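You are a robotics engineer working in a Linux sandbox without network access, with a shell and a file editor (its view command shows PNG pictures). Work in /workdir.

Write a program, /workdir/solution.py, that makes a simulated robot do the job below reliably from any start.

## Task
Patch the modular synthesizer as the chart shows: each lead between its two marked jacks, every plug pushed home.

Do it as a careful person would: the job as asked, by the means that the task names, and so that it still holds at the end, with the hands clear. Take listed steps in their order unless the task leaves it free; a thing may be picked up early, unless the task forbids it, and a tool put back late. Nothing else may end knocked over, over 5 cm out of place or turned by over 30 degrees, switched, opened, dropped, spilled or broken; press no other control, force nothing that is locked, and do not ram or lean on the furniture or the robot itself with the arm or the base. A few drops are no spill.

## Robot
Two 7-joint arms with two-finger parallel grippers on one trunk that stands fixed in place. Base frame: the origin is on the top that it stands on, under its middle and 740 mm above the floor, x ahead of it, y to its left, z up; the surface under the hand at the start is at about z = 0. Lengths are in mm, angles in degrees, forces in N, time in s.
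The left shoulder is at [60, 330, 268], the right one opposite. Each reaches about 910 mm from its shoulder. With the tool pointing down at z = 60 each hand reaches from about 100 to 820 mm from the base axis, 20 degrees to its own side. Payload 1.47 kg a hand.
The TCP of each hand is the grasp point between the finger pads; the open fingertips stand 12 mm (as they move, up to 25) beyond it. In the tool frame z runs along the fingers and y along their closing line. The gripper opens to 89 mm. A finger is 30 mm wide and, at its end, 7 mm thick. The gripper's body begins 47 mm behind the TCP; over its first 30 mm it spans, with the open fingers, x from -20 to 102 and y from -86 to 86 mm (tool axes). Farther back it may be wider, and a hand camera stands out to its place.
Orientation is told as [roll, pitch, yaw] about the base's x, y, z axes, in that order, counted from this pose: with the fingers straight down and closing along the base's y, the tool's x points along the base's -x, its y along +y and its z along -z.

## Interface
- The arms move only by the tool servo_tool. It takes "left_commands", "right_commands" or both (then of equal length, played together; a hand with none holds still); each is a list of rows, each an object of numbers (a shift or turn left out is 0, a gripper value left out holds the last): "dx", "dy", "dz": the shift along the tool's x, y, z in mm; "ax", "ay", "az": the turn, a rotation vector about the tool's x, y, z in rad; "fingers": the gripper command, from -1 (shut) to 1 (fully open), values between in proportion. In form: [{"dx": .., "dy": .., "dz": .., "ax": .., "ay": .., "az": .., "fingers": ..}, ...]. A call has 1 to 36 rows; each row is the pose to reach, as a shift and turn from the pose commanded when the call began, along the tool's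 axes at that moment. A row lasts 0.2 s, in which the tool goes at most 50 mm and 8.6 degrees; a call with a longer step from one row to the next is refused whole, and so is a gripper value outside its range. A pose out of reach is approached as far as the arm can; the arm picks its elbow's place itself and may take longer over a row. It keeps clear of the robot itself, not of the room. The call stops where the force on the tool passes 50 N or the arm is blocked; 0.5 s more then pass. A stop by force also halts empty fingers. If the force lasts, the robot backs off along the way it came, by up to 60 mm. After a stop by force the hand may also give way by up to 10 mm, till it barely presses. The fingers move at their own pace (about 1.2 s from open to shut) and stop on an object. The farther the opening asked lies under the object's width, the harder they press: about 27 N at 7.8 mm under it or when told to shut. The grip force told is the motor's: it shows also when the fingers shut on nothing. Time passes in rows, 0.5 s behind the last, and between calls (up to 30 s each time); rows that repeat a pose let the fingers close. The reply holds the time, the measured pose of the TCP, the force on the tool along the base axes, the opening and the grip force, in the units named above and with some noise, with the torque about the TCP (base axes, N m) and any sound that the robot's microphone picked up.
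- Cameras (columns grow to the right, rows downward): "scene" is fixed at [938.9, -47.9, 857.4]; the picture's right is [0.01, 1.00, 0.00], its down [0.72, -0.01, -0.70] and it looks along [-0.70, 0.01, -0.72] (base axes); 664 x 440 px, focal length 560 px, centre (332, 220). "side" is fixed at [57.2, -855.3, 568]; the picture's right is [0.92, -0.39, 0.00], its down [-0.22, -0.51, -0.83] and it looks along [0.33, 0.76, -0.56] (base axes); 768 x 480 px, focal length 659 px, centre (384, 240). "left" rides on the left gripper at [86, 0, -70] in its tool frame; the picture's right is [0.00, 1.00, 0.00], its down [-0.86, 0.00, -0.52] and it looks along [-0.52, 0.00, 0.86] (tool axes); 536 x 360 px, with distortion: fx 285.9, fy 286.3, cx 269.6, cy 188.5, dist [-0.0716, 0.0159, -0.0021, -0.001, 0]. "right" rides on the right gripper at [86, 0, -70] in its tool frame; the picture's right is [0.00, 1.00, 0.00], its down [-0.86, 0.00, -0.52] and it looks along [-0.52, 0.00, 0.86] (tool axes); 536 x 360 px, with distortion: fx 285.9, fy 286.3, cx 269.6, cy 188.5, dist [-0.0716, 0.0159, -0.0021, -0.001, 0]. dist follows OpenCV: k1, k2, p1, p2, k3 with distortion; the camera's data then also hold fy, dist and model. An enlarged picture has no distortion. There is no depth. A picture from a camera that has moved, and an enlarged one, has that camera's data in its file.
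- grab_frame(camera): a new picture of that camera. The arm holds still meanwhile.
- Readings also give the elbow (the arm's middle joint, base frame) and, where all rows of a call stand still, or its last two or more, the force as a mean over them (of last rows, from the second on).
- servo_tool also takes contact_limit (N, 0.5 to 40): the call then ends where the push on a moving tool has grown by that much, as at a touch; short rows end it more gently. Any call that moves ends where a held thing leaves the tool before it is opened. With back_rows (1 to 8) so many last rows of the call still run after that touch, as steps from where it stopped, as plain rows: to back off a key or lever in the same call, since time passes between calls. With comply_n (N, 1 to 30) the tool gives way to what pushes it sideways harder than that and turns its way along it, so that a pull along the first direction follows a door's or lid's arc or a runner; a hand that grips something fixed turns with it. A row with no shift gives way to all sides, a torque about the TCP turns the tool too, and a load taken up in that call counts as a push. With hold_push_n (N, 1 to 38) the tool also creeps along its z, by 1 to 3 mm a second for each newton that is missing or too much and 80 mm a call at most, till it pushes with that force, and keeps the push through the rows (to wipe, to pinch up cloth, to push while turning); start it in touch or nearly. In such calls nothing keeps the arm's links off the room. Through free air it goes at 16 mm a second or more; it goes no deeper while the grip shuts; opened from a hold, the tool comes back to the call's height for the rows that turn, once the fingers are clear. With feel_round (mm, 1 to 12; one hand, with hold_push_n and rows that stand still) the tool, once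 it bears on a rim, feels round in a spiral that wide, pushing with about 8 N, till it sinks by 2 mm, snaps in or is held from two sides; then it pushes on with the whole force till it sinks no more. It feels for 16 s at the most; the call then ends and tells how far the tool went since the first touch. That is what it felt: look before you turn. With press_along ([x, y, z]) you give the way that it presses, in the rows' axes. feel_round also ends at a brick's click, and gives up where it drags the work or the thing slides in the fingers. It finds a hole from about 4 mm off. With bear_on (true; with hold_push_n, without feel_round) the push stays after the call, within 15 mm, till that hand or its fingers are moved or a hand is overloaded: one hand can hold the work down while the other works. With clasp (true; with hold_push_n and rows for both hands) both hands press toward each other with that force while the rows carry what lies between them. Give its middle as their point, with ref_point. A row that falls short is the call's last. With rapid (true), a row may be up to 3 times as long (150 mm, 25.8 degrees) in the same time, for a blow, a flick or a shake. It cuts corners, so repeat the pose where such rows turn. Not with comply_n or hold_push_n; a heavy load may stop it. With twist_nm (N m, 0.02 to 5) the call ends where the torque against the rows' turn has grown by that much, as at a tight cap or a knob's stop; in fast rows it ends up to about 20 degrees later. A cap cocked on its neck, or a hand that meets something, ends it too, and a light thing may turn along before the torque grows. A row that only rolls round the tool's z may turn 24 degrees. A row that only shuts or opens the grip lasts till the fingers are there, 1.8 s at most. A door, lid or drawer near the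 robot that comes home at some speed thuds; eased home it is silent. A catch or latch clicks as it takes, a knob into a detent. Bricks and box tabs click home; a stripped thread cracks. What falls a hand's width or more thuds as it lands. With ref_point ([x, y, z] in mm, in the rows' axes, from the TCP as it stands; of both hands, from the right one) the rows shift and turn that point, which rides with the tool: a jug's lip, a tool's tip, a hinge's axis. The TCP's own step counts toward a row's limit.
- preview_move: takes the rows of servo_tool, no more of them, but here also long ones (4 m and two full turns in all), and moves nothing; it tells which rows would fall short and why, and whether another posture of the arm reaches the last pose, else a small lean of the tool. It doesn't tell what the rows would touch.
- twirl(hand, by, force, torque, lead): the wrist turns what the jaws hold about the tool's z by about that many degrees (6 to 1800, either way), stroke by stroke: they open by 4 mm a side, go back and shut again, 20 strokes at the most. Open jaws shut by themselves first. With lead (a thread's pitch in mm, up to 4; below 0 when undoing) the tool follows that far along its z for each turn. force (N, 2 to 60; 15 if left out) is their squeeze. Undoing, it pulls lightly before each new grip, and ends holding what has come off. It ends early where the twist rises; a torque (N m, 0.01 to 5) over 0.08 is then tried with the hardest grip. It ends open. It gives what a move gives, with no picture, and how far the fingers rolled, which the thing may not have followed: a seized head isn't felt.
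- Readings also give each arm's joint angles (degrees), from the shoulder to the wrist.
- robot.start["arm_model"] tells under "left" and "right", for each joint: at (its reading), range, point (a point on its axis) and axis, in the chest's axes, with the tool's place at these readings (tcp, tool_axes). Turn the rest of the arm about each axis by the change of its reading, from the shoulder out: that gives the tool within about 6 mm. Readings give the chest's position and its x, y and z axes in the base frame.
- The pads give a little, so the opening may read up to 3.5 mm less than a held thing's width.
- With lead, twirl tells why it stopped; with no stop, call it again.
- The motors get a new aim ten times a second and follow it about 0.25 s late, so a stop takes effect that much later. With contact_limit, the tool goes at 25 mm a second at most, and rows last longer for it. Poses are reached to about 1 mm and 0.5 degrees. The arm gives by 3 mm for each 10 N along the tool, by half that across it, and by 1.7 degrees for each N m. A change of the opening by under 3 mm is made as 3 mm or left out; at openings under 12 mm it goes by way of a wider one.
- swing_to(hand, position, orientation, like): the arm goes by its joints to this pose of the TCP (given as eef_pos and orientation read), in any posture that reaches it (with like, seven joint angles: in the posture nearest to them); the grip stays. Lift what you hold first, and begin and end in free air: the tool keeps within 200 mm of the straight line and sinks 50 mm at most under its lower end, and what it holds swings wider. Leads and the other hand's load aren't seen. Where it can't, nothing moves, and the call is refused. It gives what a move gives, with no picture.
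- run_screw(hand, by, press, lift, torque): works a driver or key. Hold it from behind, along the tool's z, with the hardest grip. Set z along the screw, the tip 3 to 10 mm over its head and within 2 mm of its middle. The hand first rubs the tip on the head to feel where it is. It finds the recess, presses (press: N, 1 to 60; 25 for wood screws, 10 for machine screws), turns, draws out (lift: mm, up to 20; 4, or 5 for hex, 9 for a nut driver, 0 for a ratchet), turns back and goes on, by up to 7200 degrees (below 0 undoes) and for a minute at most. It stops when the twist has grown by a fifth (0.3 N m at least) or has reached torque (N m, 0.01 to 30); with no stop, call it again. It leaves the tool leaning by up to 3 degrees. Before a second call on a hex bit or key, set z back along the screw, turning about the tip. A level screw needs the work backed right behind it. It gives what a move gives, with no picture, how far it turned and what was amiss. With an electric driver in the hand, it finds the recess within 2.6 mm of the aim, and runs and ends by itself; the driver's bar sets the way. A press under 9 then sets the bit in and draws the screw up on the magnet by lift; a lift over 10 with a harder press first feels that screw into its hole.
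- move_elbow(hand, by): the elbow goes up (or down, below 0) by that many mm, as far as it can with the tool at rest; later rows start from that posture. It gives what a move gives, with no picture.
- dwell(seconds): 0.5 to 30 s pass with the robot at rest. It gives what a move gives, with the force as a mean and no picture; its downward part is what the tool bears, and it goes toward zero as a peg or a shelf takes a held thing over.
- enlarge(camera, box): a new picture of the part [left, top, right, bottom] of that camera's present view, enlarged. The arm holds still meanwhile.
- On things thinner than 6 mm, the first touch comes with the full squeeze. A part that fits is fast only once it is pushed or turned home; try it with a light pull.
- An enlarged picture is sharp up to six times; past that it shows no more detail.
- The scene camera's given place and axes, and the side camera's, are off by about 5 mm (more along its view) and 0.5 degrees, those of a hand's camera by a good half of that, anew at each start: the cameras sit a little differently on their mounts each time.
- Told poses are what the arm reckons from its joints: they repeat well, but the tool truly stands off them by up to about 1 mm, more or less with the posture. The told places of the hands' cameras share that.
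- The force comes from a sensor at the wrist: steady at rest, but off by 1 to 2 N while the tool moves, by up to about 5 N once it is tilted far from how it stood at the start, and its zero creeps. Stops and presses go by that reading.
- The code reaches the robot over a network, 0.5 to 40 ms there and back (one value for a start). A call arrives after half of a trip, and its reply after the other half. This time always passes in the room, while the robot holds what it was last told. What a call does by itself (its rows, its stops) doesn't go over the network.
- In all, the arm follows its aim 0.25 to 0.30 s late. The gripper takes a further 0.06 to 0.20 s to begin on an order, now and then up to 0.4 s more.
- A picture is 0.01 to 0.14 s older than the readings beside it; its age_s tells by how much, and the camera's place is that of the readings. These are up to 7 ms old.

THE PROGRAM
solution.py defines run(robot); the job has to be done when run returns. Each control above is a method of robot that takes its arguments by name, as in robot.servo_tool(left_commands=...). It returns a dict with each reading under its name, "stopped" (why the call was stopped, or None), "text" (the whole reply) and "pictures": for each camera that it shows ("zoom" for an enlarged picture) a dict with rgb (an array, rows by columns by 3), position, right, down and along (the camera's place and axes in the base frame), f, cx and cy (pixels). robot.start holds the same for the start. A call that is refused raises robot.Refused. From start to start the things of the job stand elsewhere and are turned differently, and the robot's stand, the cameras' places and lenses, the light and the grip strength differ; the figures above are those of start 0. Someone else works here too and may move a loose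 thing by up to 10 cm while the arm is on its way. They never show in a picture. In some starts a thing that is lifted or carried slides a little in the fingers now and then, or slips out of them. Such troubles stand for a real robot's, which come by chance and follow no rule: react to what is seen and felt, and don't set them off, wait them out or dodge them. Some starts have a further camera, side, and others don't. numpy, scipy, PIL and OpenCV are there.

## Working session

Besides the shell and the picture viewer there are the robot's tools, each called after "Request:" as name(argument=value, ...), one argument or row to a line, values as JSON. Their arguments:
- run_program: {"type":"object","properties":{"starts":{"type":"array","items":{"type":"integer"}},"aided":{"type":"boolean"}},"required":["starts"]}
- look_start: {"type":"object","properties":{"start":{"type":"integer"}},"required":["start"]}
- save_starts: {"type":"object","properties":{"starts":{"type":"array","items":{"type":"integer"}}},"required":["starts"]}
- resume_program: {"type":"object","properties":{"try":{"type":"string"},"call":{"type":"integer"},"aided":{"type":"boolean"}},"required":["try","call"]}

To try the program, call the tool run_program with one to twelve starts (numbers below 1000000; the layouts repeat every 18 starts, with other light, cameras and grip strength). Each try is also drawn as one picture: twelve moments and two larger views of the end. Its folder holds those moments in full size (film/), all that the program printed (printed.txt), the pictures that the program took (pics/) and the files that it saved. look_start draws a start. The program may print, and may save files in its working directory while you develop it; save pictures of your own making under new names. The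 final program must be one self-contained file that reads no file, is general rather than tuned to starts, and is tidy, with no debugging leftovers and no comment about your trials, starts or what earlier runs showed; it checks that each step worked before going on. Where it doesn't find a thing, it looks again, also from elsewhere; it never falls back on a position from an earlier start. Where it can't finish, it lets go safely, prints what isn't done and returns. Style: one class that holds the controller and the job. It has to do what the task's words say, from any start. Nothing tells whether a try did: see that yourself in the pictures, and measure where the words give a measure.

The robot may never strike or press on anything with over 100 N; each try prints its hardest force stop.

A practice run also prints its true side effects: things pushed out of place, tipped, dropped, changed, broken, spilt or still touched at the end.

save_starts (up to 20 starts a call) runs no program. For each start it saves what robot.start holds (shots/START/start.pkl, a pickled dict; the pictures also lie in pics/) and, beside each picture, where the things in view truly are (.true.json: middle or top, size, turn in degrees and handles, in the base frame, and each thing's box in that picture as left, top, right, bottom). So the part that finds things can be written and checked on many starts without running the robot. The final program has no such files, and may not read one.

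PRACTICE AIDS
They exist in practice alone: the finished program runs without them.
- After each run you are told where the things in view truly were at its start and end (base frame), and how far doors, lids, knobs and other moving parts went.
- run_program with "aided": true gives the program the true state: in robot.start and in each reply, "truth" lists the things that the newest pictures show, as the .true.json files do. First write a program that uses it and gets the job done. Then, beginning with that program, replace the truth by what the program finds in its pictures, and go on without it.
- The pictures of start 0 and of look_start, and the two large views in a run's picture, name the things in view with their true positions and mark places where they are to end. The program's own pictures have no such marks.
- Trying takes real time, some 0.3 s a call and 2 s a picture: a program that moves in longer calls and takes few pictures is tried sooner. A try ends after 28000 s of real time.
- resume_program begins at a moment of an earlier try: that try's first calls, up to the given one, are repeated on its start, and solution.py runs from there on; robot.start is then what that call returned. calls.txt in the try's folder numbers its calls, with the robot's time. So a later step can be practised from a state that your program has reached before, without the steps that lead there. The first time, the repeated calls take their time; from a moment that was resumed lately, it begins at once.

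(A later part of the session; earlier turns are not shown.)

Request:
run_program(
  starts=[1009,1010,1012,1017,1018,1021,1008,1011,1013,1014,1015,1016],
)

```text
start 1009: the program ran to its end; ended at 806 s after 574 calls; force stops 0; side effects: none; picture: runs/028_start1009/film.png
truly, at the start (base frame, mm): red patch lead middle [298.0, 259.0, 4.0]; red patch plug middle [161.0, 283.0, 8.0], turned -94.0 degrees; red patch plug middle [157.0, 235.0, 8.0], turned -94.0 degrees; blue patch lead middle [514.0, 433.0, 4.0]; blue patch plug middle [375.0, 409.0, 8.0], turned -70.0 degrees; blue patch plug middle [391.0, 364.0, 8.0], turned -70.0 degrees; yellow patch lead middle [304.0, -383.0, 4.0]; yellow patch plug middle [179.0, -317.0, 8.0], turned -108.0 degrees; yellow patch plug middle [164.0, -363.0, 8.0], turned -108.0 degrees; green patch lead middle [276.0, -226.0, 4.0]; green patch plug middle [137.0, -197.0, 8.0], turned -75.0 degrees; green patch plug middle [149.0, -243.0, 8.0], turned -75.0 degrees; modular rate knob middle [412.0, 178.0, 62.0], turned to 135.0 degrees (shut 0.0, open 270.0); modular pitch knob middle [412.0, 114.0, 62.0], turned to 135.0 degrees (shut 0.0, open 270.0); modular volume knob middle [412.0, -138.0, 62.0], turned to 135.0 degrees (shut 0.0, open 270.0); modular decay knob middle [412.0, -54.0, 62.0], turned to 135.0 degrees (shut 0.0, open 270.0)
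truly, at the end (base frame, mm): red patch lead middle [321.0, 113.0, 188.0]; red patch plug middle [293.0, 56.0, 60.0], turned -96.0 degrees; red patch plug middle [338.0, 114.0, 60.0], turned -69.0 degrees; blue patch lead middle [383.0, 108.0, 98.0]; blue patch plug middle [338.0, 30.0, 60.0], turned -51.0 degrees; blue patch plug middle [338.0, 178.0, 60.0], turned -7.0 degrees; yellow patch lead middle [332.0, -81.0, 173.0]; yellow patch plug middle [293.0, -112.0, 60.0], turned -147.0 degrees; yellow patch plug middle [293.0, 4.0, 60.0], turned -70.0 degrees; green patch lead middle [364.0, -103.0, 183.0]; green patch plug middle [338.0, -138.0, 60.0], turned -123.0 degrees; green patch plug middle [338.0, -54.0, 60.0], turned -66.0 degrees; modular rate knob middle [412.0, 178.0, 62.0], turned to 135.0 degrees (shut 0.0, open 270.0)
truly, parts that move: modular rate knob turns from 0 (shut) to 270 (open) degrees: 135 at the start, 135 to 135 on the way, 135 at the end; modular pitch knob turns from 0 (shut) to 270 (open) degrees: 135 at the start, 135 to 135 on the way, 135 at the end; modular volume knob turns from 0 (shut) to 270 (open) degrees: 135 at the start, 135 to 135 on the way, 135 at the end; modular decay knob turns from 0 (shut) to 270 (open) degrees: 135 at the start, 135 to 135 on the way, 135 at the end; modular tone knob turns from 0 (shut) to 270 (open) degrees: 135 at the start, 135 to 135 on the way, 135 at the end

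start 1010: the program ran to its end; ended at 1132 s after 741 calls; force stops 0; side effects: none; picture: runs/028_start1010/film.png
truly, at the start (base frame, mm): red patch lead middle [472.0, 256.0, 4.0]; red patch plug middle [332.0, 272.0, 8.0], turned -87.0 degrees; red patch plug middle [335.0, 224.0, 8.0], turned -87.0 degrees; blue patch lead middle [327.0, 300.0, 4.0]; blue patch plug middle [196.0, 317.0, 8.0], turned -101.0 degrees; blue patch plug middle [187.0, 270.0, 8.0], turned -101.0 degrees; yellow patch lead middle [307.0, -380.0, 4.0]; yellow patch plug middle [164.0, -385.0, 8.0], turned -73.0 degrees; yellow patch plug middle [179.0, -431.0, 8.0], turned -73.0 degrees; green patch lead middle [492.0, -332.0, 4.0]; green patch plug middle [357.0, -290.0, 8.0], turned -97.0 degrees; green patch plug middle [351.0, -338.0, 8.0], turned -97.0 degrees; modular pitch knob middle [412.0, 64.0, 62.0], turned to 135.0 degrees (shut 0.0, open 270.0); modular rate knob middle [412.0, 128.0, 62.0], turned to 135.0 degrees (shut 0.0, open 270.0); modular tone knob middle [412.0, -20.0, 62.0], turned to 135.0 degrees (shut 0.0, open 270.0); modular volume knob middle [412.0, -188.0, 62.0], turned to 135.0 degrees (shut 0.0, open 270.0)
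truly, at the end (base frame, mm): red patch lead middle [327.0, -20.0, 93.0]; red patch plug middle [338.0, 64.0, 60.0], turned -32.0 degrees; red patch plug middle [293.0, 6.0, 60.0], turned 169.0 degrees; blue patch lead middle [366.0, 25.0, 96.0]; blue patch plug middle [338.0, -20.0, 60.0], turned 86.0 degrees; blue patch plug middle [338.0, 128.0, 60.0], turned -71.0 degrees; yellow patch lead middle [280.0, -127.0, 178.0]; yellow patch plug middle [293.0, -46.0, 60.0], turned 109.0 degrees; yellow patch plug middle [293.0, -162.0, 60.0], turned -153.0 degrees; green patch lead middle [359.0, -148.0, 196.0]; green patch plug middle [338.0, -104.0, 60.0], turned -70.0 degrees; green patch plug middle [338.0, -188.0, 60.0], turned -134.0 degrees; modular volume knob middle [412.0, -188.0, 62.0], turned to 135.0 degrees (shut 0.0, open 270.0)
truly, parts that move: modular pitch knob turns from 0 (shut) to 270 (open) degrees: 135 at the start, 135 to 135 on the way, 135 at the end; modular rate knob turns from 0 (shut) to 270 (open) degrees: 135 at the start, 135 to 135 on the way, 135 at the end; modular tone knob turns from 0 (shut) to 270 (open) degrees: 135 at the start, 135 to 135 on the way, 135 at the end; modular volume knob turns from 0 (shut) to 270 (open) degrees: 135 at the start, 135 to 135 on the way, 135 at the end; modular decay knob turns from 0 (shut) to 270 (open) degrees: 135 at the start, 135 to 135 on the way, 135 at the end

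start 1012: the program ran to its end; ended at 943 s after 632 calls; force stops 0; side effects: none; picture: runs/028_start1012/film.png
truly, at the start (base frame, mm): red patch lead middle [211.0, 149.0, 65.0]; red patch plug middle [112.0, 203.0, 8.0], turned -102.0 degrees; red patch plug middle [103.0, 156.0, 8.0], turned -102.0 degrees; blue patch lead middle [383.0, 289.0, 4.0]; blue patch plug middle [285.0, 391.0, 8.0], turned -126.0 degrees; blue patch plug middle [257.0, 353.0, 8.0], turned -126.0 degrees; yellow patch lead middle [460.0, -285.0, 4.0]; yellow patch plug middle [329.0, -339.0, 8.0], turned -58.0 degrees; yellow patch plug middle [355.0, -379.0, 8.0], turned -58.0 degrees; green patch lead middle [220.0, -262.0, 19.0]; green patch plug middle [134.0, -192.0, 8.0], turned -76.0 degrees; green patch plug middle [146.0, -242.0, 8.0], turned -76.0 degrees; modular rate knob middle [362.0, 178.0, 62.0], turned to 135.0 degrees (shut 0.0, open 270.0); modular pitch knob middle [362.0, 114.0, 62.0], turned to 135.0 degrees (shut 0.0, open 270.0); modular volume knob middle [362.0, -138.0, 62.0], turned to 135.0 degrees (shut 0.0, open 270.0); modular tone knob middle [362.0, 30.0, 62.0], turned to 135.0 degrees (shut 0.0, open 270.0)
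truly, at the end (base frame, mm): red patch lead middle [315.0, 67.0, 105.0]; red patch plug middle [243.0, 56.0, 60.0], turned -102.0 degrees; red patch plug middle [288.0, 114.0, 60.0], turned 63.0 degrees; blue patch lead middle [240.0, 100.0, 103.0]; blue patch plug middle [288.0, 178.0, 60.0], turned 44.0 degrees; blue patch plug middle [288.0, 30.0, 60.0], turned 124.0 degrees; yellow patch lead middle [284.0, -97.0, 103.0]; yellow patch plug middle [243.0, 4.0, 60.0], turned 70.0 degrees; yellow patch plug middle [243.0, -112.0, 60.0], turned -89.0 degrees; green patch lead middle [311.0, -67.0, 136.0]; green patch plug middle [288.0, -138.0, 60.0], turned -121.0 degrees; green patch plug middle [288.0, -54.0, 60.0], turned 0.0 degrees; modular rate knob middle [362.0, 178.0, 62.0], turned to 135.0 degrees (shut 0.0, open 270.0); drum hoop middle [510.0, -625.0, 15.0], turned 90.0 degrees
truly, parts that move: modular rate knob turns from 0 (shut) to 270 (open) degrees: 135 at the start, 135 to 135 on the way, 135 at the end; modular pitch knob turns from 0 (shut) to 270 (open) degrees: 135 at the start, 135 to 135 on the way, 135 at the end; modular volume knob turns from 0 (shut) to 270 (open) degrees: 135 at the start, 135 to 135 on the way, 135 at the end; modular tone knob turns from 0 (shut) to 270 (open) degrees: 135 at the start, 135 to 135 on the way, 135 at the end; modular decay knob turns from 0 (shut) to 270 (open) degrees: 135 at the start, 135 to 135 on the way, 135 at the end

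start 1017: the program ran to its end; ended at 1583 s after 1054 calls; force stops 0; side effects: none; picture: runs/028_start1017/film.png
truly, at the start (base frame, mm): red patch lead middle [253.0, 160.0, 77.0]; red patch plug middle [178.0, 201.0, 8.0], turned -96.0 degrees; red patch plug middle [173.0, 153.0, 8.0], turned -96.0 degrees; blue patch lead middle [454.0, 342.0, 4.0]; blue patch plug middle [337.0, 421.0, 8.0], turned -114.0 degrees; blue patch plug middle [318.0, 377.0, 8.0], turned -114.0 degrees; yellow patch lead middle [308.0, -326.0, 3.0]; yellow patch plug middle [167.0, -348.0, 8.0], turned -52.0 degrees; yellow patch plug middle [196.0, -386.0, 8.0], turned -52.0 degrees; green patch lead middle [425.0, -255.0, 4.0]; green patch plug middle [283.0, -257.0, 8.0], turned -79.0 degrees; green patch plug middle [292.0, -304.0, 8.0], turned -79.0 degrees; modular rate knob middle [412.0, 178.0, 62.0], turned to 135.0 degrees (shut 0.0, open 270.0); modular pitch knob middle [412.0, 114.0, 62.0], turned to 135.0 degrees (shut 0.0, open 270.0); modular tone knob middle [412.0, 30.0, 62.0], turned to 135.0 degrees (shut 0.0, open 270.0); modular volume knob middle [412.0, -138.0, 62.0], turned to 135.0 degrees (shut 0.0, open 270.0)
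truly, at the end (base frame, mm): red patch lead middle [295.0, 125.0, 111.0]; red patch plug middle [293.0, 56.0, 60.0], turned -15.0 degrees; red patch plug middle [338.0, 114.0, 60.0], turned -22.0 degrees; blue patch lead middle [280.0, 128.0, 112.0]; blue patch plug middle [338.0, 178.0, 60.0], turned -4.0 degrees; blue patch plug middle [338.0, 30.0, 60.0], turned 173.0 degrees; yellow patch lead middle [304.0, -46.0, 110.0]; yellow patch plug middle [293.0, 4.0, 60.0], turned 21.0 degrees; yellow patch plug middle [293.0, -112.0, 60.0], turned 130.0 degrees; green patch lead middle [325.0, -66.0, 95.0]; green patch plug middle [338.0, -54.0, 60.0], turned 97.0 degrees; green patch plug middle [338.0, -138.0, 60.0], turned -161.0 degrees; modular rate knob middle [412.0, 178.0, 62.0], turned to 135.0 degrees (shut 0.0, open 270.0)
truly, parts that move: modular rate knob turns from 0 (shut) to 270 (open) degrees: 135 at the start, 135 to 135 on the way, 135 at the end; modular pitch knob turns from 0 (shut) to 270 (open) degrees: 135 at the start, 135 to 135 on the way, 135 at the end; modular tone knob turns from 0 (shut) to 270 (open) degrees: 135 at the start, 135 to 135 on the way, 135 at the end; modular volume knob turns from 0 (shut) to 270 (open) degrees: 135 at the start, 134.9 to 135 on the way, 134.9 at the end; modular decay knob turns from 0 (shut) to 270 (open) degrees: 135 at the start, 135 to 135 on the way, 135 at the end

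start 1018: the program ran to its end; ended at 935 s after 628 calls; force stops 0; side effects: none; picture: runs/028_start1018/film.png
truly, at the start (base frame, mm): red patch lead middle [324.0, 302.0, 4.0]; red patch plug middle [208.0, 349.0, 8.0], turned -124.0 degrees; red patch plug middle [182.0, 309.0, 8.0], turned -124.0 degrees; blue patch lead middle [389.0, 541.0, 4.0]; blue patch plug middle [259.0, 486.0, 8.0], turned -57.0 degrees; blue patch plug middle [285.0, 446.0, 8.0], turned -57.0 degrees; yellow patch lead middle [331.0, -288.0, 6.0]; yellow patch plug middle [185.0, -309.0, 8.0], turned -71.0 degrees; yellow patch plug middle [221.0, -376.0, 8.0], turned -64.0 degrees; green patch lead middle [356.0, -233.0, 5.0]; green patch plug middle [231.0, -178.0, 9.0], turned 62.0 degrees; green patch plug middle [221.0, -248.0, 8.0], turned 101.0 degrees; modular volume knob middle [412.0, -88.0, 62.0], turned to 135.0 degrees (shut 0.0, open 270.0); modular rate knob middle [412.0, 228.0, 62.0], turned to 135.0 degrees (shut 0.0, open 270.0); modular decay knob middle [412.0, -4.0, 62.0], turned to 135.0 degrees (shut 0.0, open 270.0); modular pitch knob middle [412.0, 164.0, 62.0], turned to 135.0 degrees (shut 0.0, open 270.0)
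truly, at the end (base frame, mm): red patch lead middle [381.0, 132.0, 120.0]; red patch plug middle [338.0, 164.0, 60.0], turned -66.0 degrees; red patch plug middle [293.0, 106.0, 60.0], turned 90.0 degrees; blue patch lead middle [368.0, 149.0, 100.0]; blue patch plug middle [338.0, 80.0, 60.0], turned -50.0 degrees; blue patch plug middle [338.0, 228.0, 60.0], turned -8.0 degrees; yellow patch lead middle [239.0, -17.0, 108.0]; yellow patch plug middle [293.0, 54.0, 60.0], turned 76.0 degrees; yellow patch plug middle [293.0, -62.0, 60.0], turned -163.0 degrees; green patch lead middle [276.0, -32.0, 113.0]; green patch plug middle [338.0, -4.0, 60.0], turned -31.0 degrees; green patch plug middle [338.0, -88.0, 60.0], turned -30.0 degrees; modular rate knob middle [412.0, 228.0, 62.0], turned to 135.0 degrees (shut 0.0, open 270.0); drum hoop middle [560.0, -575.0, 15.0], turned 90.0 degrees; modular pitch knob middle [412.0, 164.0, 62.0], turned to 135.0 degrees (shut 0.0, open 270.0)
truly, parts that move: modular volume knob turns from 0 (shut) to 270 (open) degrees: 135 at the start, 135 to 135 on the way, 135 at the end; modular rate knob turns from 0 (shut) to 270 (open) degrees: 135 at the start, 135 to 135 on the way, 135 at the end; modular decay knob turns from 0 (shut) to 270 (open) degrees: 135 at the start, 135 to 135 on the way, 135 at the end; modular pitch knob turns from 0 (shut) to 270 (open) degrees: 135 at the start, 135 to 135 on the way, 135 at the end; modular tone knob turns from 0 (shut) to 270 (open) degrees: 135 at the start, 135 to 135 on the way, 135 at the end

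start 1021: the program ran to its end; ended at 931 s after 638 calls; force stops 0; side effects: none; picture: runs/028_start1021/film.png
truly, at the start (base frame, mm): red patch lead middle [285.0, 267.0, 5.0]; red patch plug middle [149.0, 248.0, 8.0], turned -72.0 degrees; red patch plug middle [156.0, 201.0, 8.0], turned -70.0 degrees; blue patch lead middle [312.0, 339.0, 5.0]; blue patch plug middle [167.0, 363.0, 8.0], turned -90.0 degrees; blue patch plug middle [180.0, 325.0, 8.0], turned -96.0 degrees; yellow patch lead middle [470.0, -353.0, 4.0]; yellow patch plug middle [337.0, -399.0, 8.0], turned -61.0 degrees; yellow patch plug middle [360.0, -441.0, 8.0], turned -61.0 degrees; green patch lead middle [338.0, -291.0, 4.0]; green patch plug middle [196.0, -268.0, 8.0], turned -81.0 degrees; green patch plug middle [204.0, -315.0, 8.0], turned -80.0 degrees; modular rate knob middle [412.0, 128.0, 62.0], turned to 135.0 degrees (shut 0.0, open 270.0); modular volume knob middle [412.0, -188.0, 62.0], turned to 135.0 degrees (shut 0.0, open 270.0); modular pitch knob middle [412.0, 64.0, 62.0], turned to 135.0 degrees (shut 0.0, open 270.0); modular decay knob middle [412.0, -104.0, 62.0], turned to 135.0 degrees (shut 0.0, open 270.0)
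truly, at the end (base frame, mm): red patch lead middle [334.0, 87.0, 129.0]; red patch plug middle [338.0, 64.0, 60.0], turned 138.0 degrees; red patch plug middle [293.0, 6.0, 60.0], turned -63.0 degrees; blue patch lead middle [360.0, 65.0, 109.0]; blue patch plug middle [338.0, -20.0, 60.0], turned 49.0 degrees; blue patch plug middle [338.0, 128.0, 60.0], turned -59.0 degrees; yellow patch lead middle [253.0, -115.0, 179.0]; yellow patch plug middle [293.0, -46.0, 60.0], turned -172.0 degrees; yellow patch plug middle [293.0, -162.0, 60.0], turned -150.0 degrees; green patch lead middle [376.0, -152.0, 176.0]; green patch plug middle [338.0, -188.0, 60.0], turned -122.0 degrees; green patch plug middle [338.0, -104.0, 60.0], turned -64.0 degrees; modular volume knob middle [412.0, -188.0, 62.0], turned to 135.0 degrees (shut 0.0, open 270.0)
truly, parts that move: modular rate knob turns from 0 (shut) to 270 (open) degrees: 135 at the start, 135 to 135 on the way, 135 at the end; modular volume knob turns from 0 (shut) to 270 (open) degrees: 135 at the start, 135 to 135 on the way, 135 at the end; modular pitch knob turns from 0 (shut) to 270 (open) degrees: 135 at the start, 135 to 135 on the way, 135 at the end; modular decay knob turns from 0 (shut) to 270 (open) degrees: 135 at the start, 135 to 135 on the way, 135 at the end; modular tone knob turns from 0 (shut) to 270 (open) degrees: 135 at the start, 135 to 135 on the way, 135 at the end

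start 1008: the program ran to its end; ended at 949 s after 669 calls; force stops 0; side effects: none; picture: runs/028_start1008/film.png
truly, at the start (base frame, mm): red patch lead middle [240.0, 235.0, 4.0]; red patch plug middle [104.0, 198.0, 8.0], turned -65.0 degrees; red patch plug middle [124.0, 154.0, 8.0], turned -65.0 degrees; blue patch lead middle [389.0, 327.0, 4.0]; blue patch plug middle [266.0, 396.0, 8.0], turned -110.0 degrees; blue patch plug middle [250.0, 351.0, 8.0], turned -110.0 degrees; yellow patch lead middle [447.0, -440.0, 4.0]; yellow patch plug middle [320.0, -377.0, 8.0], turned -106.0 degrees; yellow patch plug middle [307.0, -423.0, 8.0], turned -106.0 degrees; green patch lead middle [304.0, -320.0, 4.0]; green patch plug middle [170.0, -276.0, 8.0], turned -98.0 degrees; green patch plug middle [163.0, -324.0, 8.0], turned -98.0 degrees; modular volume knob middle [362.0, -188.0, 62.0], turned to 135.0 degrees (shut 0.0, open 270.0); modular rate knob middle [362.0, 128.0, 62.0], turned to 135.0 degrees (shut 0.0, open 270.0); modular pitch knob middle [362.0, 64.0, 62.0], turned to 135.0 degrees (shut 0.0, open 270.0); modular decay knob middle [362.0, -104.0, 62.0], turned to 135.0 degrees (shut 0.0, open 270.0)
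truly, at the end (base frame, mm): red patch lead middle [257.0, 60.0, 188.0]; red patch plug middle [288.0, 64.0, 60.0], turned 53.0 degrees; red patch plug middle [243.0, 6.0, 60.0], turned 90.0 degrees; blue patch lead middle [238.0, 45.0, 93.0]; blue patch plug middle [288.0, 128.0, 60.0], turned -3.0 degrees; blue patch plug middle [288.0, -20.0, 60.0], turned -8.0 degrees; yellow patch lead middle [309.0, -114.0, 151.0]; yellow patch plug middle [243.0, -162.0, 60.0], turned -149.0 degrees; yellow patch plug middle [243.0, -46.0, 60.0], turned -35.0 degrees; green patch lead middle [349.0, -144.0, 150.0]; green patch plug middle [288.0, -104.0, 60.0], turned -156.0 degrees; green patch plug middle [288.0, -188.0, 60.0], turned -172.0 degrees; modular volume knob middle [362.0, -188.0, 62.0], turned to 135.0 degrees (shut 0.0, open 270.0)
truly, parts that move: modular volume knob turns from 0 (shut) to 270 (open) degrees: 135 at the start, 135 to 135 on the way, 135 at the end; modular rate knob turns from 0 (shut) to 270 (open) degrees: 135 at the start, 135 to 135 on the way, 135 at the end; modular pitch knob turns from 0 (shut) to 270 (open) degrees: 135 at the start, 135 to 135 on the way, 135 at the end; modular decay knob turns from 0 (shut) to 270 (open) degrees: 135 at the start, 135 to 135 on the way, 135 at the end; modular tone knob turns from 0 (shut) to 270 (open) degrees: 135 at the start, 135 to 135 on the way, 135 at the end

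start 1011: the program ran to its end; ended at 1006 s after 669 calls; force stops 0; side effects: none; picture: runs/028_start1011/film.png
truly, at the start (base frame, mm): red patch lead middle [468.0, 237.0, 4.0]; red patch plug middle [327.0, 218.0, 8.0], turned -73.0 degrees; red patch plug middle [342.0, 172.0, 8.0], turned -73.0 degrees; blue patch lead middle [382.0, 246.0, 10.0]; blue patch plug middle [264.0, 321.0, 8.0], turned -113.0 degrees; blue patch plug middle [245.0, 277.0, 8.0], turned -113.0 degrees; yellow patch lead middle [410.0, -491.0, 4.0]; yellow patch plug middle [278.0, -439.0, 8.0], turned -101.0 degrees; yellow patch plug middle [268.0, -486.0, 8.0], turned -101.0 degrees; green patch lead middle [335.0, -380.0, 4.0]; green patch plug middle [198.0, -347.0, 8.0], turned -93.0 degrees; green patch plug middle [195.0, -395.0, 8.0], turned -93.0 degrees; modular rate knob middle [412.0, 78.0, 62.0], turned to 135.0 degrees (shut 0.0, open 270.0); modular pitch knob middle [412.0, 14.0, 62.0], turned to 135.0 degrees (shut 0.0, open 270.0); modular volume knob middle [412.0, -238.0, 62.0], turned to 135.0 degrees (shut 0.0, open 270.0); modular decay knob middle [412.0, -154.0, 62.0], turned to 135.0 degrees (shut 0.0, open 270.0)
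truly, at the end (base frame, mm): red patch lead middle [359.0, -53.0, 155.0]; red patch plug middle [338.0, 14.0, 60.0], turned -91.0 degrees; red patch plug middle [293.0, -44.0, 60.0], turned 71.0 degrees; blue patch lead middle [282.0, 20.0, 109.0]; blue patch plug middle [338.0, 78.0, 60.0], turned -5.0 degrees; blue patch plug middle [338.0, -70.0, 60.0], turned 87.0 degrees; yellow patch lead middle [321.0, -204.0, 134.0]; yellow patch plug middle [293.0, -96.0, 60.0], turned 64.0 degrees; yellow patch plug middle [293.0, -212.0, 60.0], turned -152.0 degrees; green patch lead middle [389.0, -191.0, 102.0]; green patch plug middle [338.0, -154.0, 60.0], turned 115.0 degrees; green patch plug middle [338.0, -238.0, 60.0], turned 38.0 degrees; modular volume knob middle [412.0, -238.0, 62.0], turned to 135.0 degrees (shut 0.0, open 270.0)
truly, parts that move: modular rate knob turns from 0 (shut) to 270 (open) degrees: 135 at the start, 135 to 135 on the way, 135 at the end; modular pitch knob turns from 0 (shut) to 270 (open) degrees: 135 at the start, 135 to 135 on the way, 135 at the end; modular volume knob turns from 0 (shut) to 270 (open) degrees: 135 at the start, 135 to 135 on the way, 135 at the end; modular decay knob turns from 0 (shut) to 270 (open) degrees: 135 at the start, 135 to 135 on the way, 135 at the end; modular tone knob turns from 0 (shut) to 270 (open) degrees: 135 at the start, 135 to 135 on the way, 135 at the end

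start 1013: the program ran to its end; ended at 1103 s after 738 calls; force stops 0; side effects: none; picture: runs/028_start1013/film.png
truly, at the start (base frame, mm): red patch lead middle [290.0, 257.0, 4.0]; red patch plug middle [192.0, 245.0, 8.0], turned -113.0 degrees; red patch plug middle [173.0, 201.0, 8.0], turned -113.0 degrees; blue patch lead middle [372.0, 374.0, 4.0]; blue patch plug middle [238.0, 418.0, 8.0], turned -98.0 degrees; blue patch plug middle [231.0, 371.0, 8.0], turned -98.0 degrees; yellow patch lead middle [422.0, -291.0, 4.0]; yellow patch plug middle [294.0, -351.0, 8.0], turned -55.0 degrees; yellow patch plug middle [321.0, -390.0, 8.0], turned -55.0 degrees; green patch lead middle [318.0, -335.0, 11.0]; green patch plug middle [200.0, -258.0, 8.0], turned -112.0 degrees; green patch plug middle [182.0, -302.0, 8.0], turned -112.0 degrees; modular volume knob middle [412.0, -138.0, 62.0], turned to 135.0 degrees (shut 0.0, open 270.0); modular rate knob middle [412.0, 178.0, 62.0], turned to 135.0 degrees (shut 0.0, open 270.0); modular decay knob middle [412.0, -54.0, 62.0], turned to 135.0 degrees (shut 0.0, open 270.0); modular pitch knob middle [412.0, 114.0, 62.0], turned to 135.0 degrees (shut 0.0, open 270.0)
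truly, at the end (base frame, mm): red patch lead middle [315.0, 12.0, 138.0]; red patch plug middle [293.0, 56.0, 60.0], turned 110.0 degrees; red patch plug middle [338.0, 114.0, 60.0], turned 64.0 degrees; blue patch lead middle [287.0, 102.0, 121.0]; blue patch plug middle [338.0, 178.0, 60.0], turned 8.0 degrees; blue patch plug middle [338.0, 30.0, 60.0], turned 132.0 degrees; yellow patch lead middle [326.0, -103.0, 127.0]; yellow patch plug middle [293.0, 4.0, 60.0], turned 64.0 degrees; yellow patch plug middle [293.0, -112.0, 60.0], turned -138.0 degrees; green patch lead middle [353.0, -65.0, 86.0]; green patch plug middle [338.0, -54.0, 60.0], turned -14.0 degrees; green patch plug middle [338.0, -138.0, 60.0], turned -111.0 degrees; modular rate knob middle [412.0, 178.0, 62.0], turned to 135.0 degrees (shut 0.0, open 270.0)
truly, parts that move: modular volume knob turns from 0 (shut) to 270 (open) degrees: 135 at the start, 135 to 135 on the way, 135 at the end; modular rate knob turns from 0 (shut) to 270 (open) degrees: 135 at the start, 135 to 135 on the way, 135 at the end; modular decay knob turns from 0 (shut) to 270 (open) degrees: 135 at the start, 135 to 135 on the way, 135 at the end; modular pitch knob turns from 0 (shut) to 270 (open) degrees: 135 at the start, 135 to 135 on the way, 135 at the end; modular tone knob turns from 0 (shut) to 270 (open) degrees: 135 at the start, 135 to 135 on the way, 135 at the end

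start 1014: the program ran to its end; ended at 1071 s after 725 calls; force stops 0; side effects: none; picture: runs/028_start1014/film.png
truly, at the start (base frame, mm): red patch lead middle [282.0, 280.0, 4.0]; red patch plug middle [142.0, 262.0, 8.0], turned -73.0 degrees; red patch plug middle [156.0, 216.0, 8.0], turned -73.0 degrees; blue patch lead middle [455.0, 428.0, 4.0]; blue patch plug middle [324.0, 375.0, 8.0], turned -58.0 degrees; blue patch plug middle [350.0, 334.0, 8.0], turned -58.0 degrees; yellow patch lead middle [445.0, -360.0, 4.0]; yellow patch plug middle [312.0, -408.0, 8.0], turned -60.0 degrees; yellow patch plug middle [336.0, -449.0, 8.0], turned -60.0 degrees; green patch lead middle [195.0, -134.0, 25.0]; green patch plug middle [121.0, -219.0, 8.0], turned -58.0 degrees; green patch plug middle [147.0, -259.0, 8.0], turned -58.0 degrees; modular rate knob middle [362.0, 128.0, 62.0], turned to 135.0 degrees (shut 0.0, open 270.0); modular volume knob middle [362.0, -188.0, 62.0], turned to 135.0 degrees (shut 0.0, open 270.0); modular pitch knob middle [362.0, 64.0, 62.0], turned to 135.0 degrees (shut 0.0, open 270.0); modular decay knob middle [362.0, -104.0, 62.0], turned to 135.0 degrees (shut 0.0, open 270.0)
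truly, at the end (base frame, mm): red patch lead middle [220.0, 52.0, 83.0]; red patch plug middle [288.0, 64.0, 60.0], turned 15.0 degrees; red patch plug middle [243.0, 6.0, 60.0], turned 95.0 degrees; blue patch lead middle [265.0, 38.0, 85.0]; blue patch plug middle [288.0, -20.0, 60.0], turned 69.0 degrees; blue patch plug middle [288.0, 128.0, 60.0], turned -10.0 degrees; yellow patch lead middle [228.0, -142.0, 101.0]; yellow patch plug middle [243.0, -46.0, 60.0], turned 60.0 degrees; yellow patch plug middle [243.0, -162.0, 60.0], turned -150.0 degrees; green patch lead middle [345.0, -159.0, 102.0]; green patch plug middle [288.0, -188.0, 60.0], turned -123.0 degrees; green patch plug middle [288.0, -104.0, 60.0], turned -66.0 degrees; modular volume knob middle [362.0, -188.0, 62.0], turned to 135.0 degrees (shut 0.0, open 270.0)
truly, parts that move: modular rate knob turns from 0 (shut) to 270 (open) degrees: 135 at the start, 135 to 135 on the way, 135 at the end; modular volume knob turns from 0 (shut) to 270 (open) degrees: 135 at the start, 135 to 135 on the way, 135 at the end; modular pitch knob turns from 0 (shut) to 270 (open) degrees: 135 at the start, 135 to 135 on the way, 135 at the end; modular decay knob turns from 0 (shut) to 270 (open) degrees: 135 at the start, 135 to 135 on the way, 135 at the end; modular tone knob turns from 0 (shut) to 270 (open) degrees: 135 at the start, 135 to 135 on the way, 135 at the end

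start 1015: the program ran to its end; ended at 991 s after 676 calls; force stops 0; side effects: none; picture: runs/028_start1015/film.png
truly, at the start (base frame, mm): red patch lead middle [353.0, 279.0, 4.0]; red patch plug middle [213.0, 257.0, 8.0], turned -71.0 degrees; red patch plug middle [229.0, 212.0, 8.0], turned -71.0 degrees; blue patch lead middle [413.0, 410.0, 4.0]; blue patch plug middle [283.0, 354.0, 8.0], turned -57.0 degrees; blue patch plug middle [310.0, 314.0, 8.0], turned -57.0 degrees; yellow patch lead middle [314.0, -332.0, 7.0]; yellow patch plug middle [173.0, -331.0, 8.0], turned -76.0 degrees; yellow patch plug middle [185.0, -378.0, 8.0], turned -76.0 degrees; green patch lead middle [446.0, -367.0, 4.0]; green patch plug middle [317.0, -308.0, 8.0], turned -105.0 degrees; green patch plug middle [305.0, -354.0, 8.0], turned -105.0 degrees; modular volume knob middle [412.0, -188.0, 62.0], turned to 135.0 degrees (shut 0.0, open 270.0); modular decay knob middle [412.0, -104.0, 62.0], turned to 135.0 degrees (shut 0.0, open 270.0); modular pitch knob middle [412.0, 64.0, 62.0], turned to 135.0 degrees (shut 0.0, open 270.0); modular rate knob middle [412.0, 128.0, 62.0], turned to 135.0 degrees (shut 0.0, open 270.0)
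truly, at the end (base frame, mm): red patch lead middle [339.0, 30.0, 178.0]; red patch plug middle [338.0, 64.0, 60.0], turned -16.0 degrees; red patch plug middle [293.0, 6.0, 60.0], turned -117.0 degrees; blue patch lead middle [296.0, 39.0, 94.0]; blue patch plug middle [338.0, -20.0, 60.0], turned 58.0 degrees; blue patch plug middle [338.0, 128.0, 60.0], turned -21.0 degrees; yellow patch lead middle [281.0, -134.0, 95.0]; yellow patch plug middle [293.0, -46.0, 60.0], turned 103.0 degrees; yellow patch plug middle [293.0, -162.0, 60.0], turned 137.0 degrees; green patch lead middle [354.0, -144.0, 197.0]; green patch plug middle [338.0, -104.0, 60.0], turned -34.0 degrees; green patch plug middle [338.0, -188.0, 60.0], turned 164.0 degrees; modular volume knob middle [412.0, -188.0, 62.0], turned to 135.0 degrees (shut 0.0, open 270.0)
truly, parts that move: modular volume knob turns from 0 (shut) to 270 (open) degrees: 135 at the start, 135 to 135 on the way, 135 at the end; modular decay knob turns from 0 (shut) to 270 (open) degrees: 135 at the start, 135 to 135 on the way, 135 at the end; modular pitch knob turns from 0 (shut) to 270 (open) degrees: 135 at the start, 135 to 135 on the way, 135 at the end; modular rate knob turns from 0 (shut) to 270 (open) degrees: 135 at the start, 135 to 135 on the way, 135 at the end; modular tone knob turns from 0 (shut) to 270 (open) degrees: 135 at the start, 135 to 135 on the way, 135 at the end

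start 1016: the program ran to its end; ended at 943 s after 646 calls; force stops 0; side effects: none; picture: runs/028_start1016/film.png
truly, at the start (base frame, mm): red patch lead middle [416.0, 377.0, 4.0]; red patch plug middle [276.0, 363.0, 8.0], turned -74.0 degrees; red patch plug middle [289.0, 317.0, 8.0], turned -74.0 degrees; blue patch lead middle [476.0, 516.0, 4.0]; blue patch plug middle [340.0, 480.0, 8.0], turned -66.0 degrees; blue patch plug middle [360.0, 436.0, 8.0], turned -66.0 degrees; yellow patch lead middle [307.0, -276.0, 4.0]; yellow patch plug middle [172.0, -234.0, 8.0], turned -97.0 degrees; yellow patch plug middle [166.0, -282.0, 8.0], turned -97.0 degrees; green patch lead middle [466.0, -293.0, 4.0]; green patch plug middle [342.0, -224.0, 8.0], turned -109.0 degrees; green patch plug middle [326.0, -270.0, 8.0], turned -109.0 degrees; modular rate knob middle [412.0, 228.0, 62.0], turned to 135.0 degrees (shut 0.0, open 270.0); modular pitch knob middle [412.0, 164.0, 62.0], turned to 135.0 degrees (shut 0.0, open 270.0); modular tone knob middle [412.0, 80.0, 62.0], turned to 135.0 degrees (shut 0.0, open 270.0); modular volume knob middle [412.0, -88.0, 62.0], turned to 135.0 degrees (shut 0.0, open 270.0)
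truly, at the end (base frame, mm): red patch lead middle [334.0, 177.0, 93.0]; red patch plug middle [338.0, 164.0, 60.0], turned -67.0 degrees; red patch plug middle [293.0, 106.0, 60.0], turned 108.0 degrees; blue patch lead middle [376.0, 149.0, 100.0]; blue patch plug middle [338.0, 80.0, 60.0], turned -51.0 degrees; blue patch plug middle [338.0, 228.0, 60.0], turned -9.0 degrees; yellow patch lead middle [341.0, -7.0, 166.0]; yellow patch plug middle [293.0, -62.0, 60.0], turned -133.0 degrees; yellow patch plug middle [293.0, 54.0, 60.0], turned -73.0 degrees; green patch lead middle [384.0, -5.0, 95.0]; green patch plug middle [338.0, -4.0, 60.0], turned -56.0 degrees; green patch plug middle [338.0, -88.0, 60.0], turned -161.0 degrees; modular rate knob middle [412.0, 228.0, 62.0], turned to 135.0 degrees (shut 0.0, open 270.0); drum hoop middle [560.0, -575.0, 15.0], turned 90.0 degrees; modular pitch knob middle [412.0, 164.0, 62.0], turned to 135.0 degrees (shut 0.0, open 270.0)
truly, parts that move: modular rate knob turns from 0 (shut) to 270 (open) degrees: 135 at the start, 135 to 135 on the way, 135 at the end; modular pitch knob turns from 0 (shut) to 270 (open) degrees: 135 at the start, 135 to 135 on the way, 135 at the end; modular tone knob turns from 0 (shut) to 270 (open) degrees: 135 at the start, 135 to 135 on the way, 135 at the end; modular volume knob turns from 0 (shut) to 270 (open) degrees: 135 at the start, 135 to 135 on the way, 135 at the end; modular decay knob turns from 0 (shut) to 270 (open) degrees: 135 at the start, 135 to 135 on the way, 135 at the end
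```

```bash
cd /workdir; ls runs/028_start1017 runs/028_start1017/film; for r in runs/028_*; do echo "$r printed: [$(cat $r/printed.txt 2>/dev/null)]"; done; head -5 runs/028_start1017/calls.txt | cut -c1-300; md5sum solution.py runs/028_start1017/solution.py 2>&1; tail -5 solution.py
```

```text
runs/028_start1017:
calls.txt
film
film.png
pics
printed.txt
solution.py

runs/028_start1017/film:
00_0s.png
01_50s.png
02_99s.png
03_159s.png
04_246s.png
05_390s.png
06_540s.png
07_703s.png
08_868s.png
09_1069s.png
10_1315s.png
11_1583s.png
runs/028_start1008 printed: []
runs/028_start1009 printed: []
runs/028_start1010 printed: []
runs/028_start1011 printed: []
runs/028_start1012 printed: []
runs/028_start1013 printed: []
runs/028_start1014 printed: []
runs/028_start1015 printed: []
runs/028_start1016 printed: []
runs/028_start1017 printed: []
runs/028_start1018 printed: []
runs/028_start1021 printed: []
1 1.6 s servo_tool
2 3.3 s servo_tool
3 5.0 s swing_to
4 6.7 s swing_to
5 8.0 s swing_to
68e9655e607ac9306e9343dd6f90a583  solution.py
68e9655e607ac9306e9343dd6f90a583  runs/028_start1017/solution.py
            print("Not done: no plug is home in", ", ".join(self.missing()))


def run(robot):
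    Patcher(robot).job()
```

View /workdir/runs/028_start1017/film.png

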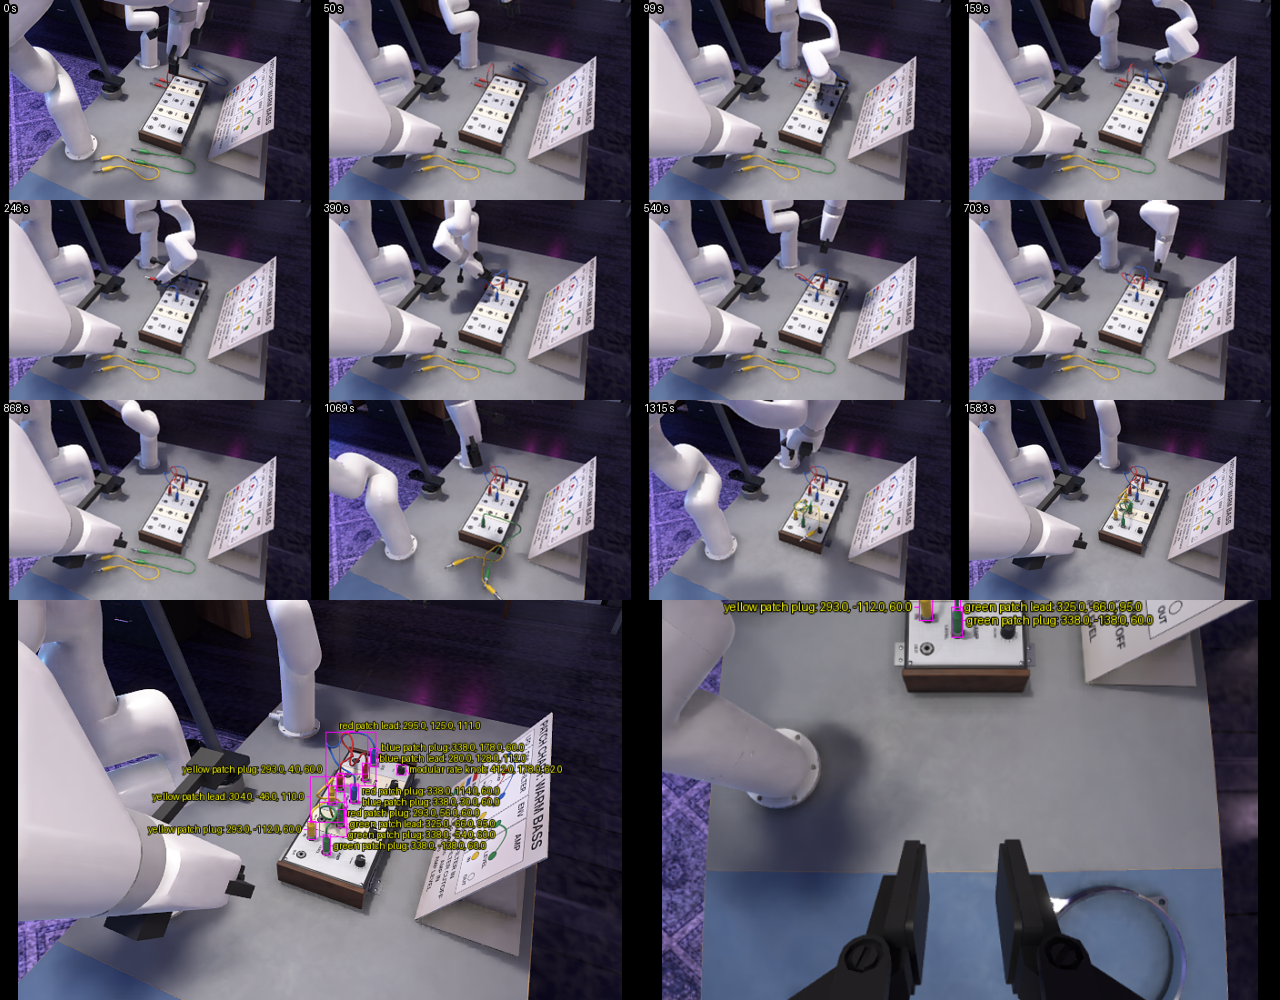

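```bash
cd /workdir; cut -d' ' -f4- runs/028_*/calls.txt | sed 's/[0-9.-]\+/#/g' | sort | uniq -c | sort -rn | head -20; ls runs/028_start1017/pics | wc -l; ls runs/028_start1017/pics | sed -n '1,12p'; for r in runs/028_*; do echo $r $(ls $r/pics/*.png | wc -l); done
```

```text
   4849 servo_tool
   1550 swing_to
    960 grab_frame
    723 enlarge
    298 preview_move
424
000_left.json
000_left.png
000_right.json
000_right.png
000_scene.json
000_scene.png
000_side.json
000_side.png
007_right.json
007_right.png
009_right.json
009_right.png
runs/028_start1008 133
runs/028_start1009 123
runs/028_start1010 154
runs/028_start1011 136
runs/028_start1012 132
runs/028_start1013 152
runs/028_start1014 145
runs/028_start1015 140
runs/028_start1016 133
runs/028_start1017 212
runs/028_start1018 132
runs/028_start1021 139
```

```bash
cd /workdir; python - <<'E'
import cv2,glob,numpy as np
ims=[]
for r in sorted(glob.glob('runs/028_*')):
    f=sorted(glob.glob(r+'/film/*.png'))[-1]; im=cv2.resize(cv2.imread(f),(500,320),interpolation=cv2.INTER_AREA)
    cv2.putText(im,r[-4:],(5,22),0,0.7,(255,255,255),2); ims.append(im)
cv2.imwrite('v/ends028.png',np.vstack([np.hstack(ims[i:i+4]) for i in range(0,12,4)]))
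E
```

```text
(no output)
```

View /workdir/v/ends028.png

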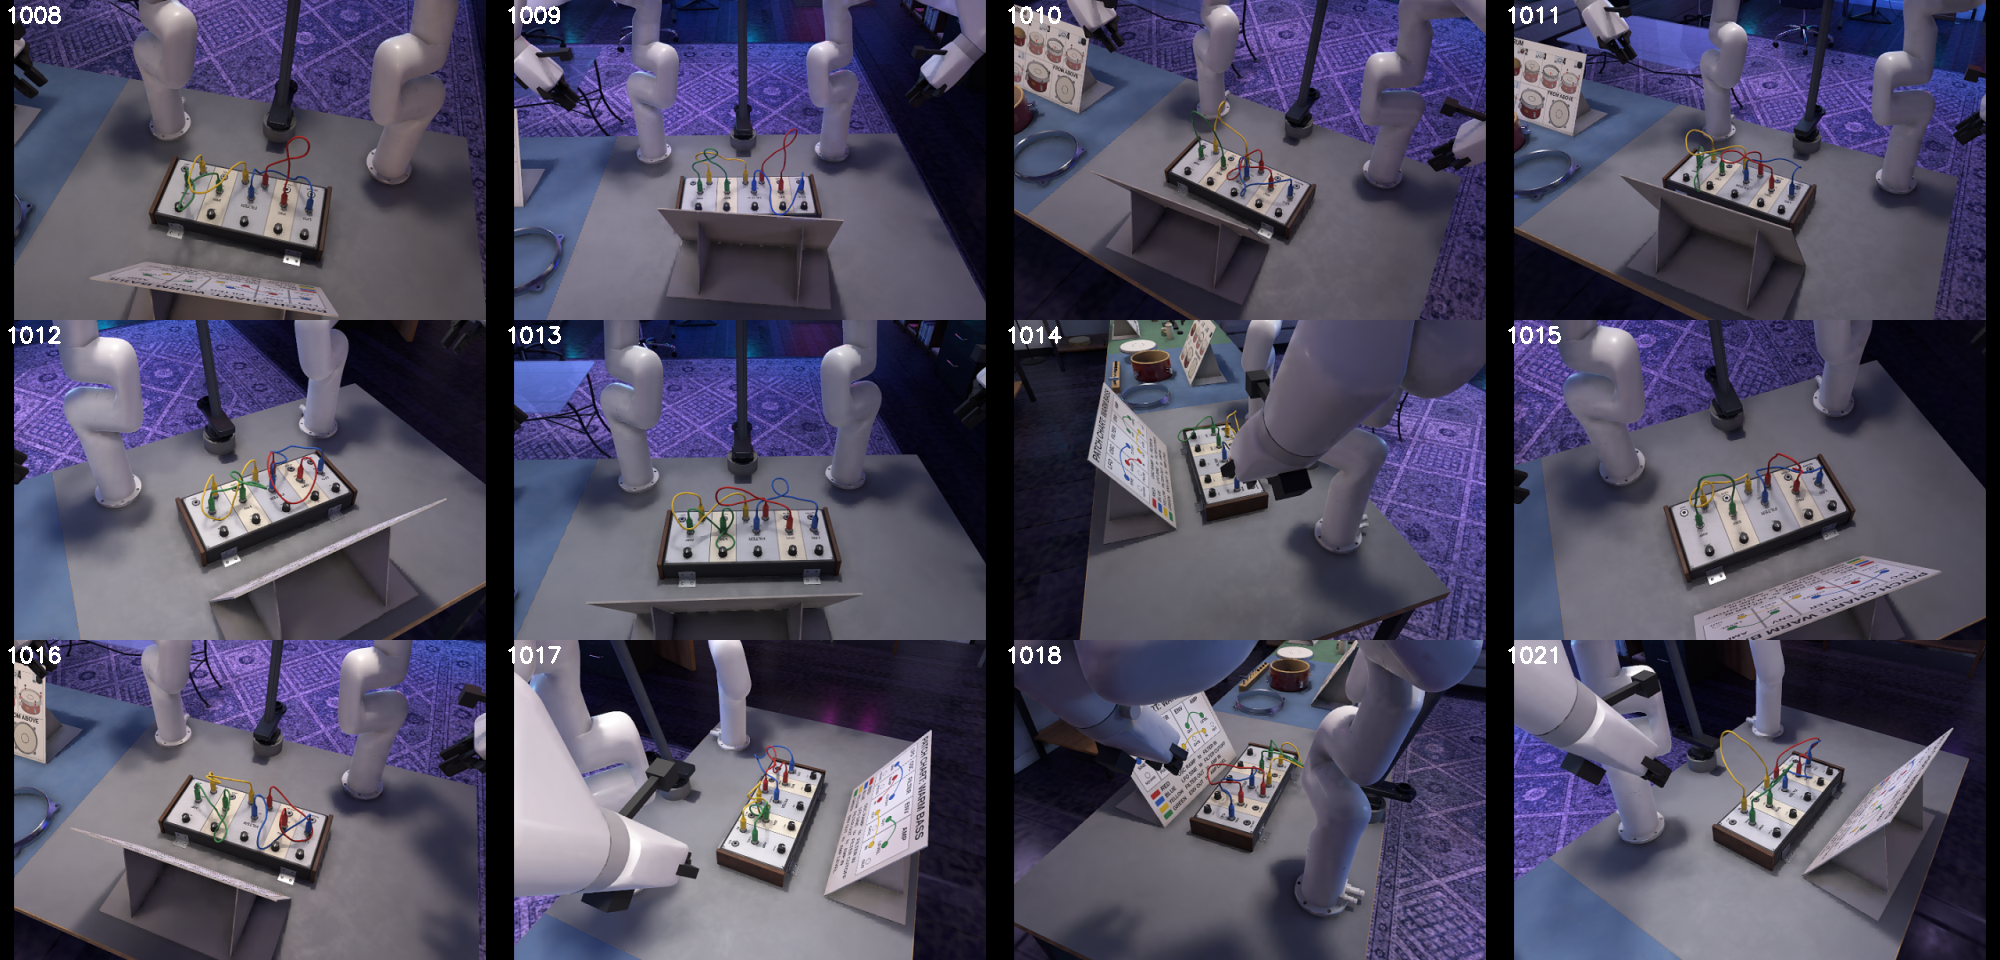

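```bash
cd /workdir; python - <<'E'
import cv2,glob,numpy as np,os
calls={int(l.split()[0]):float(l.split()[1]) for l in open('runs/028_start1017/calls.txt') if l[0].isdigit()}
fs=sorted(glob.glob('runs/028_start1017/pics/*.png'),key=lambda f:int(os.path.basename(f).split('_')[0]))
z=[(int(os.path.basename(f).split('_')[0]),f) for f in fs if 'zoom' in f]
z=[(n,f) for n,f in z if 230<calls.get(n,0)<900]
print(len(z))
ims=[]
for n,f in z[:42]:
    im=cv2.resize(cv2.imread(f),(280,188),interpolation=cv2.INTER_AREA); cv2.putText(im,'%d %ds'%(n,calls[n]),(3,14),0,0.5,(255,255,255),2); ims.append(im)
while len(ims)%7: ims.append(0*ims[0])
cv2.imwrite('v/z1017.png',np.vstack([np.hstack(ims[i:i+7]) for i in range(0,len(ims),7)]))
E
```

```text
28
```

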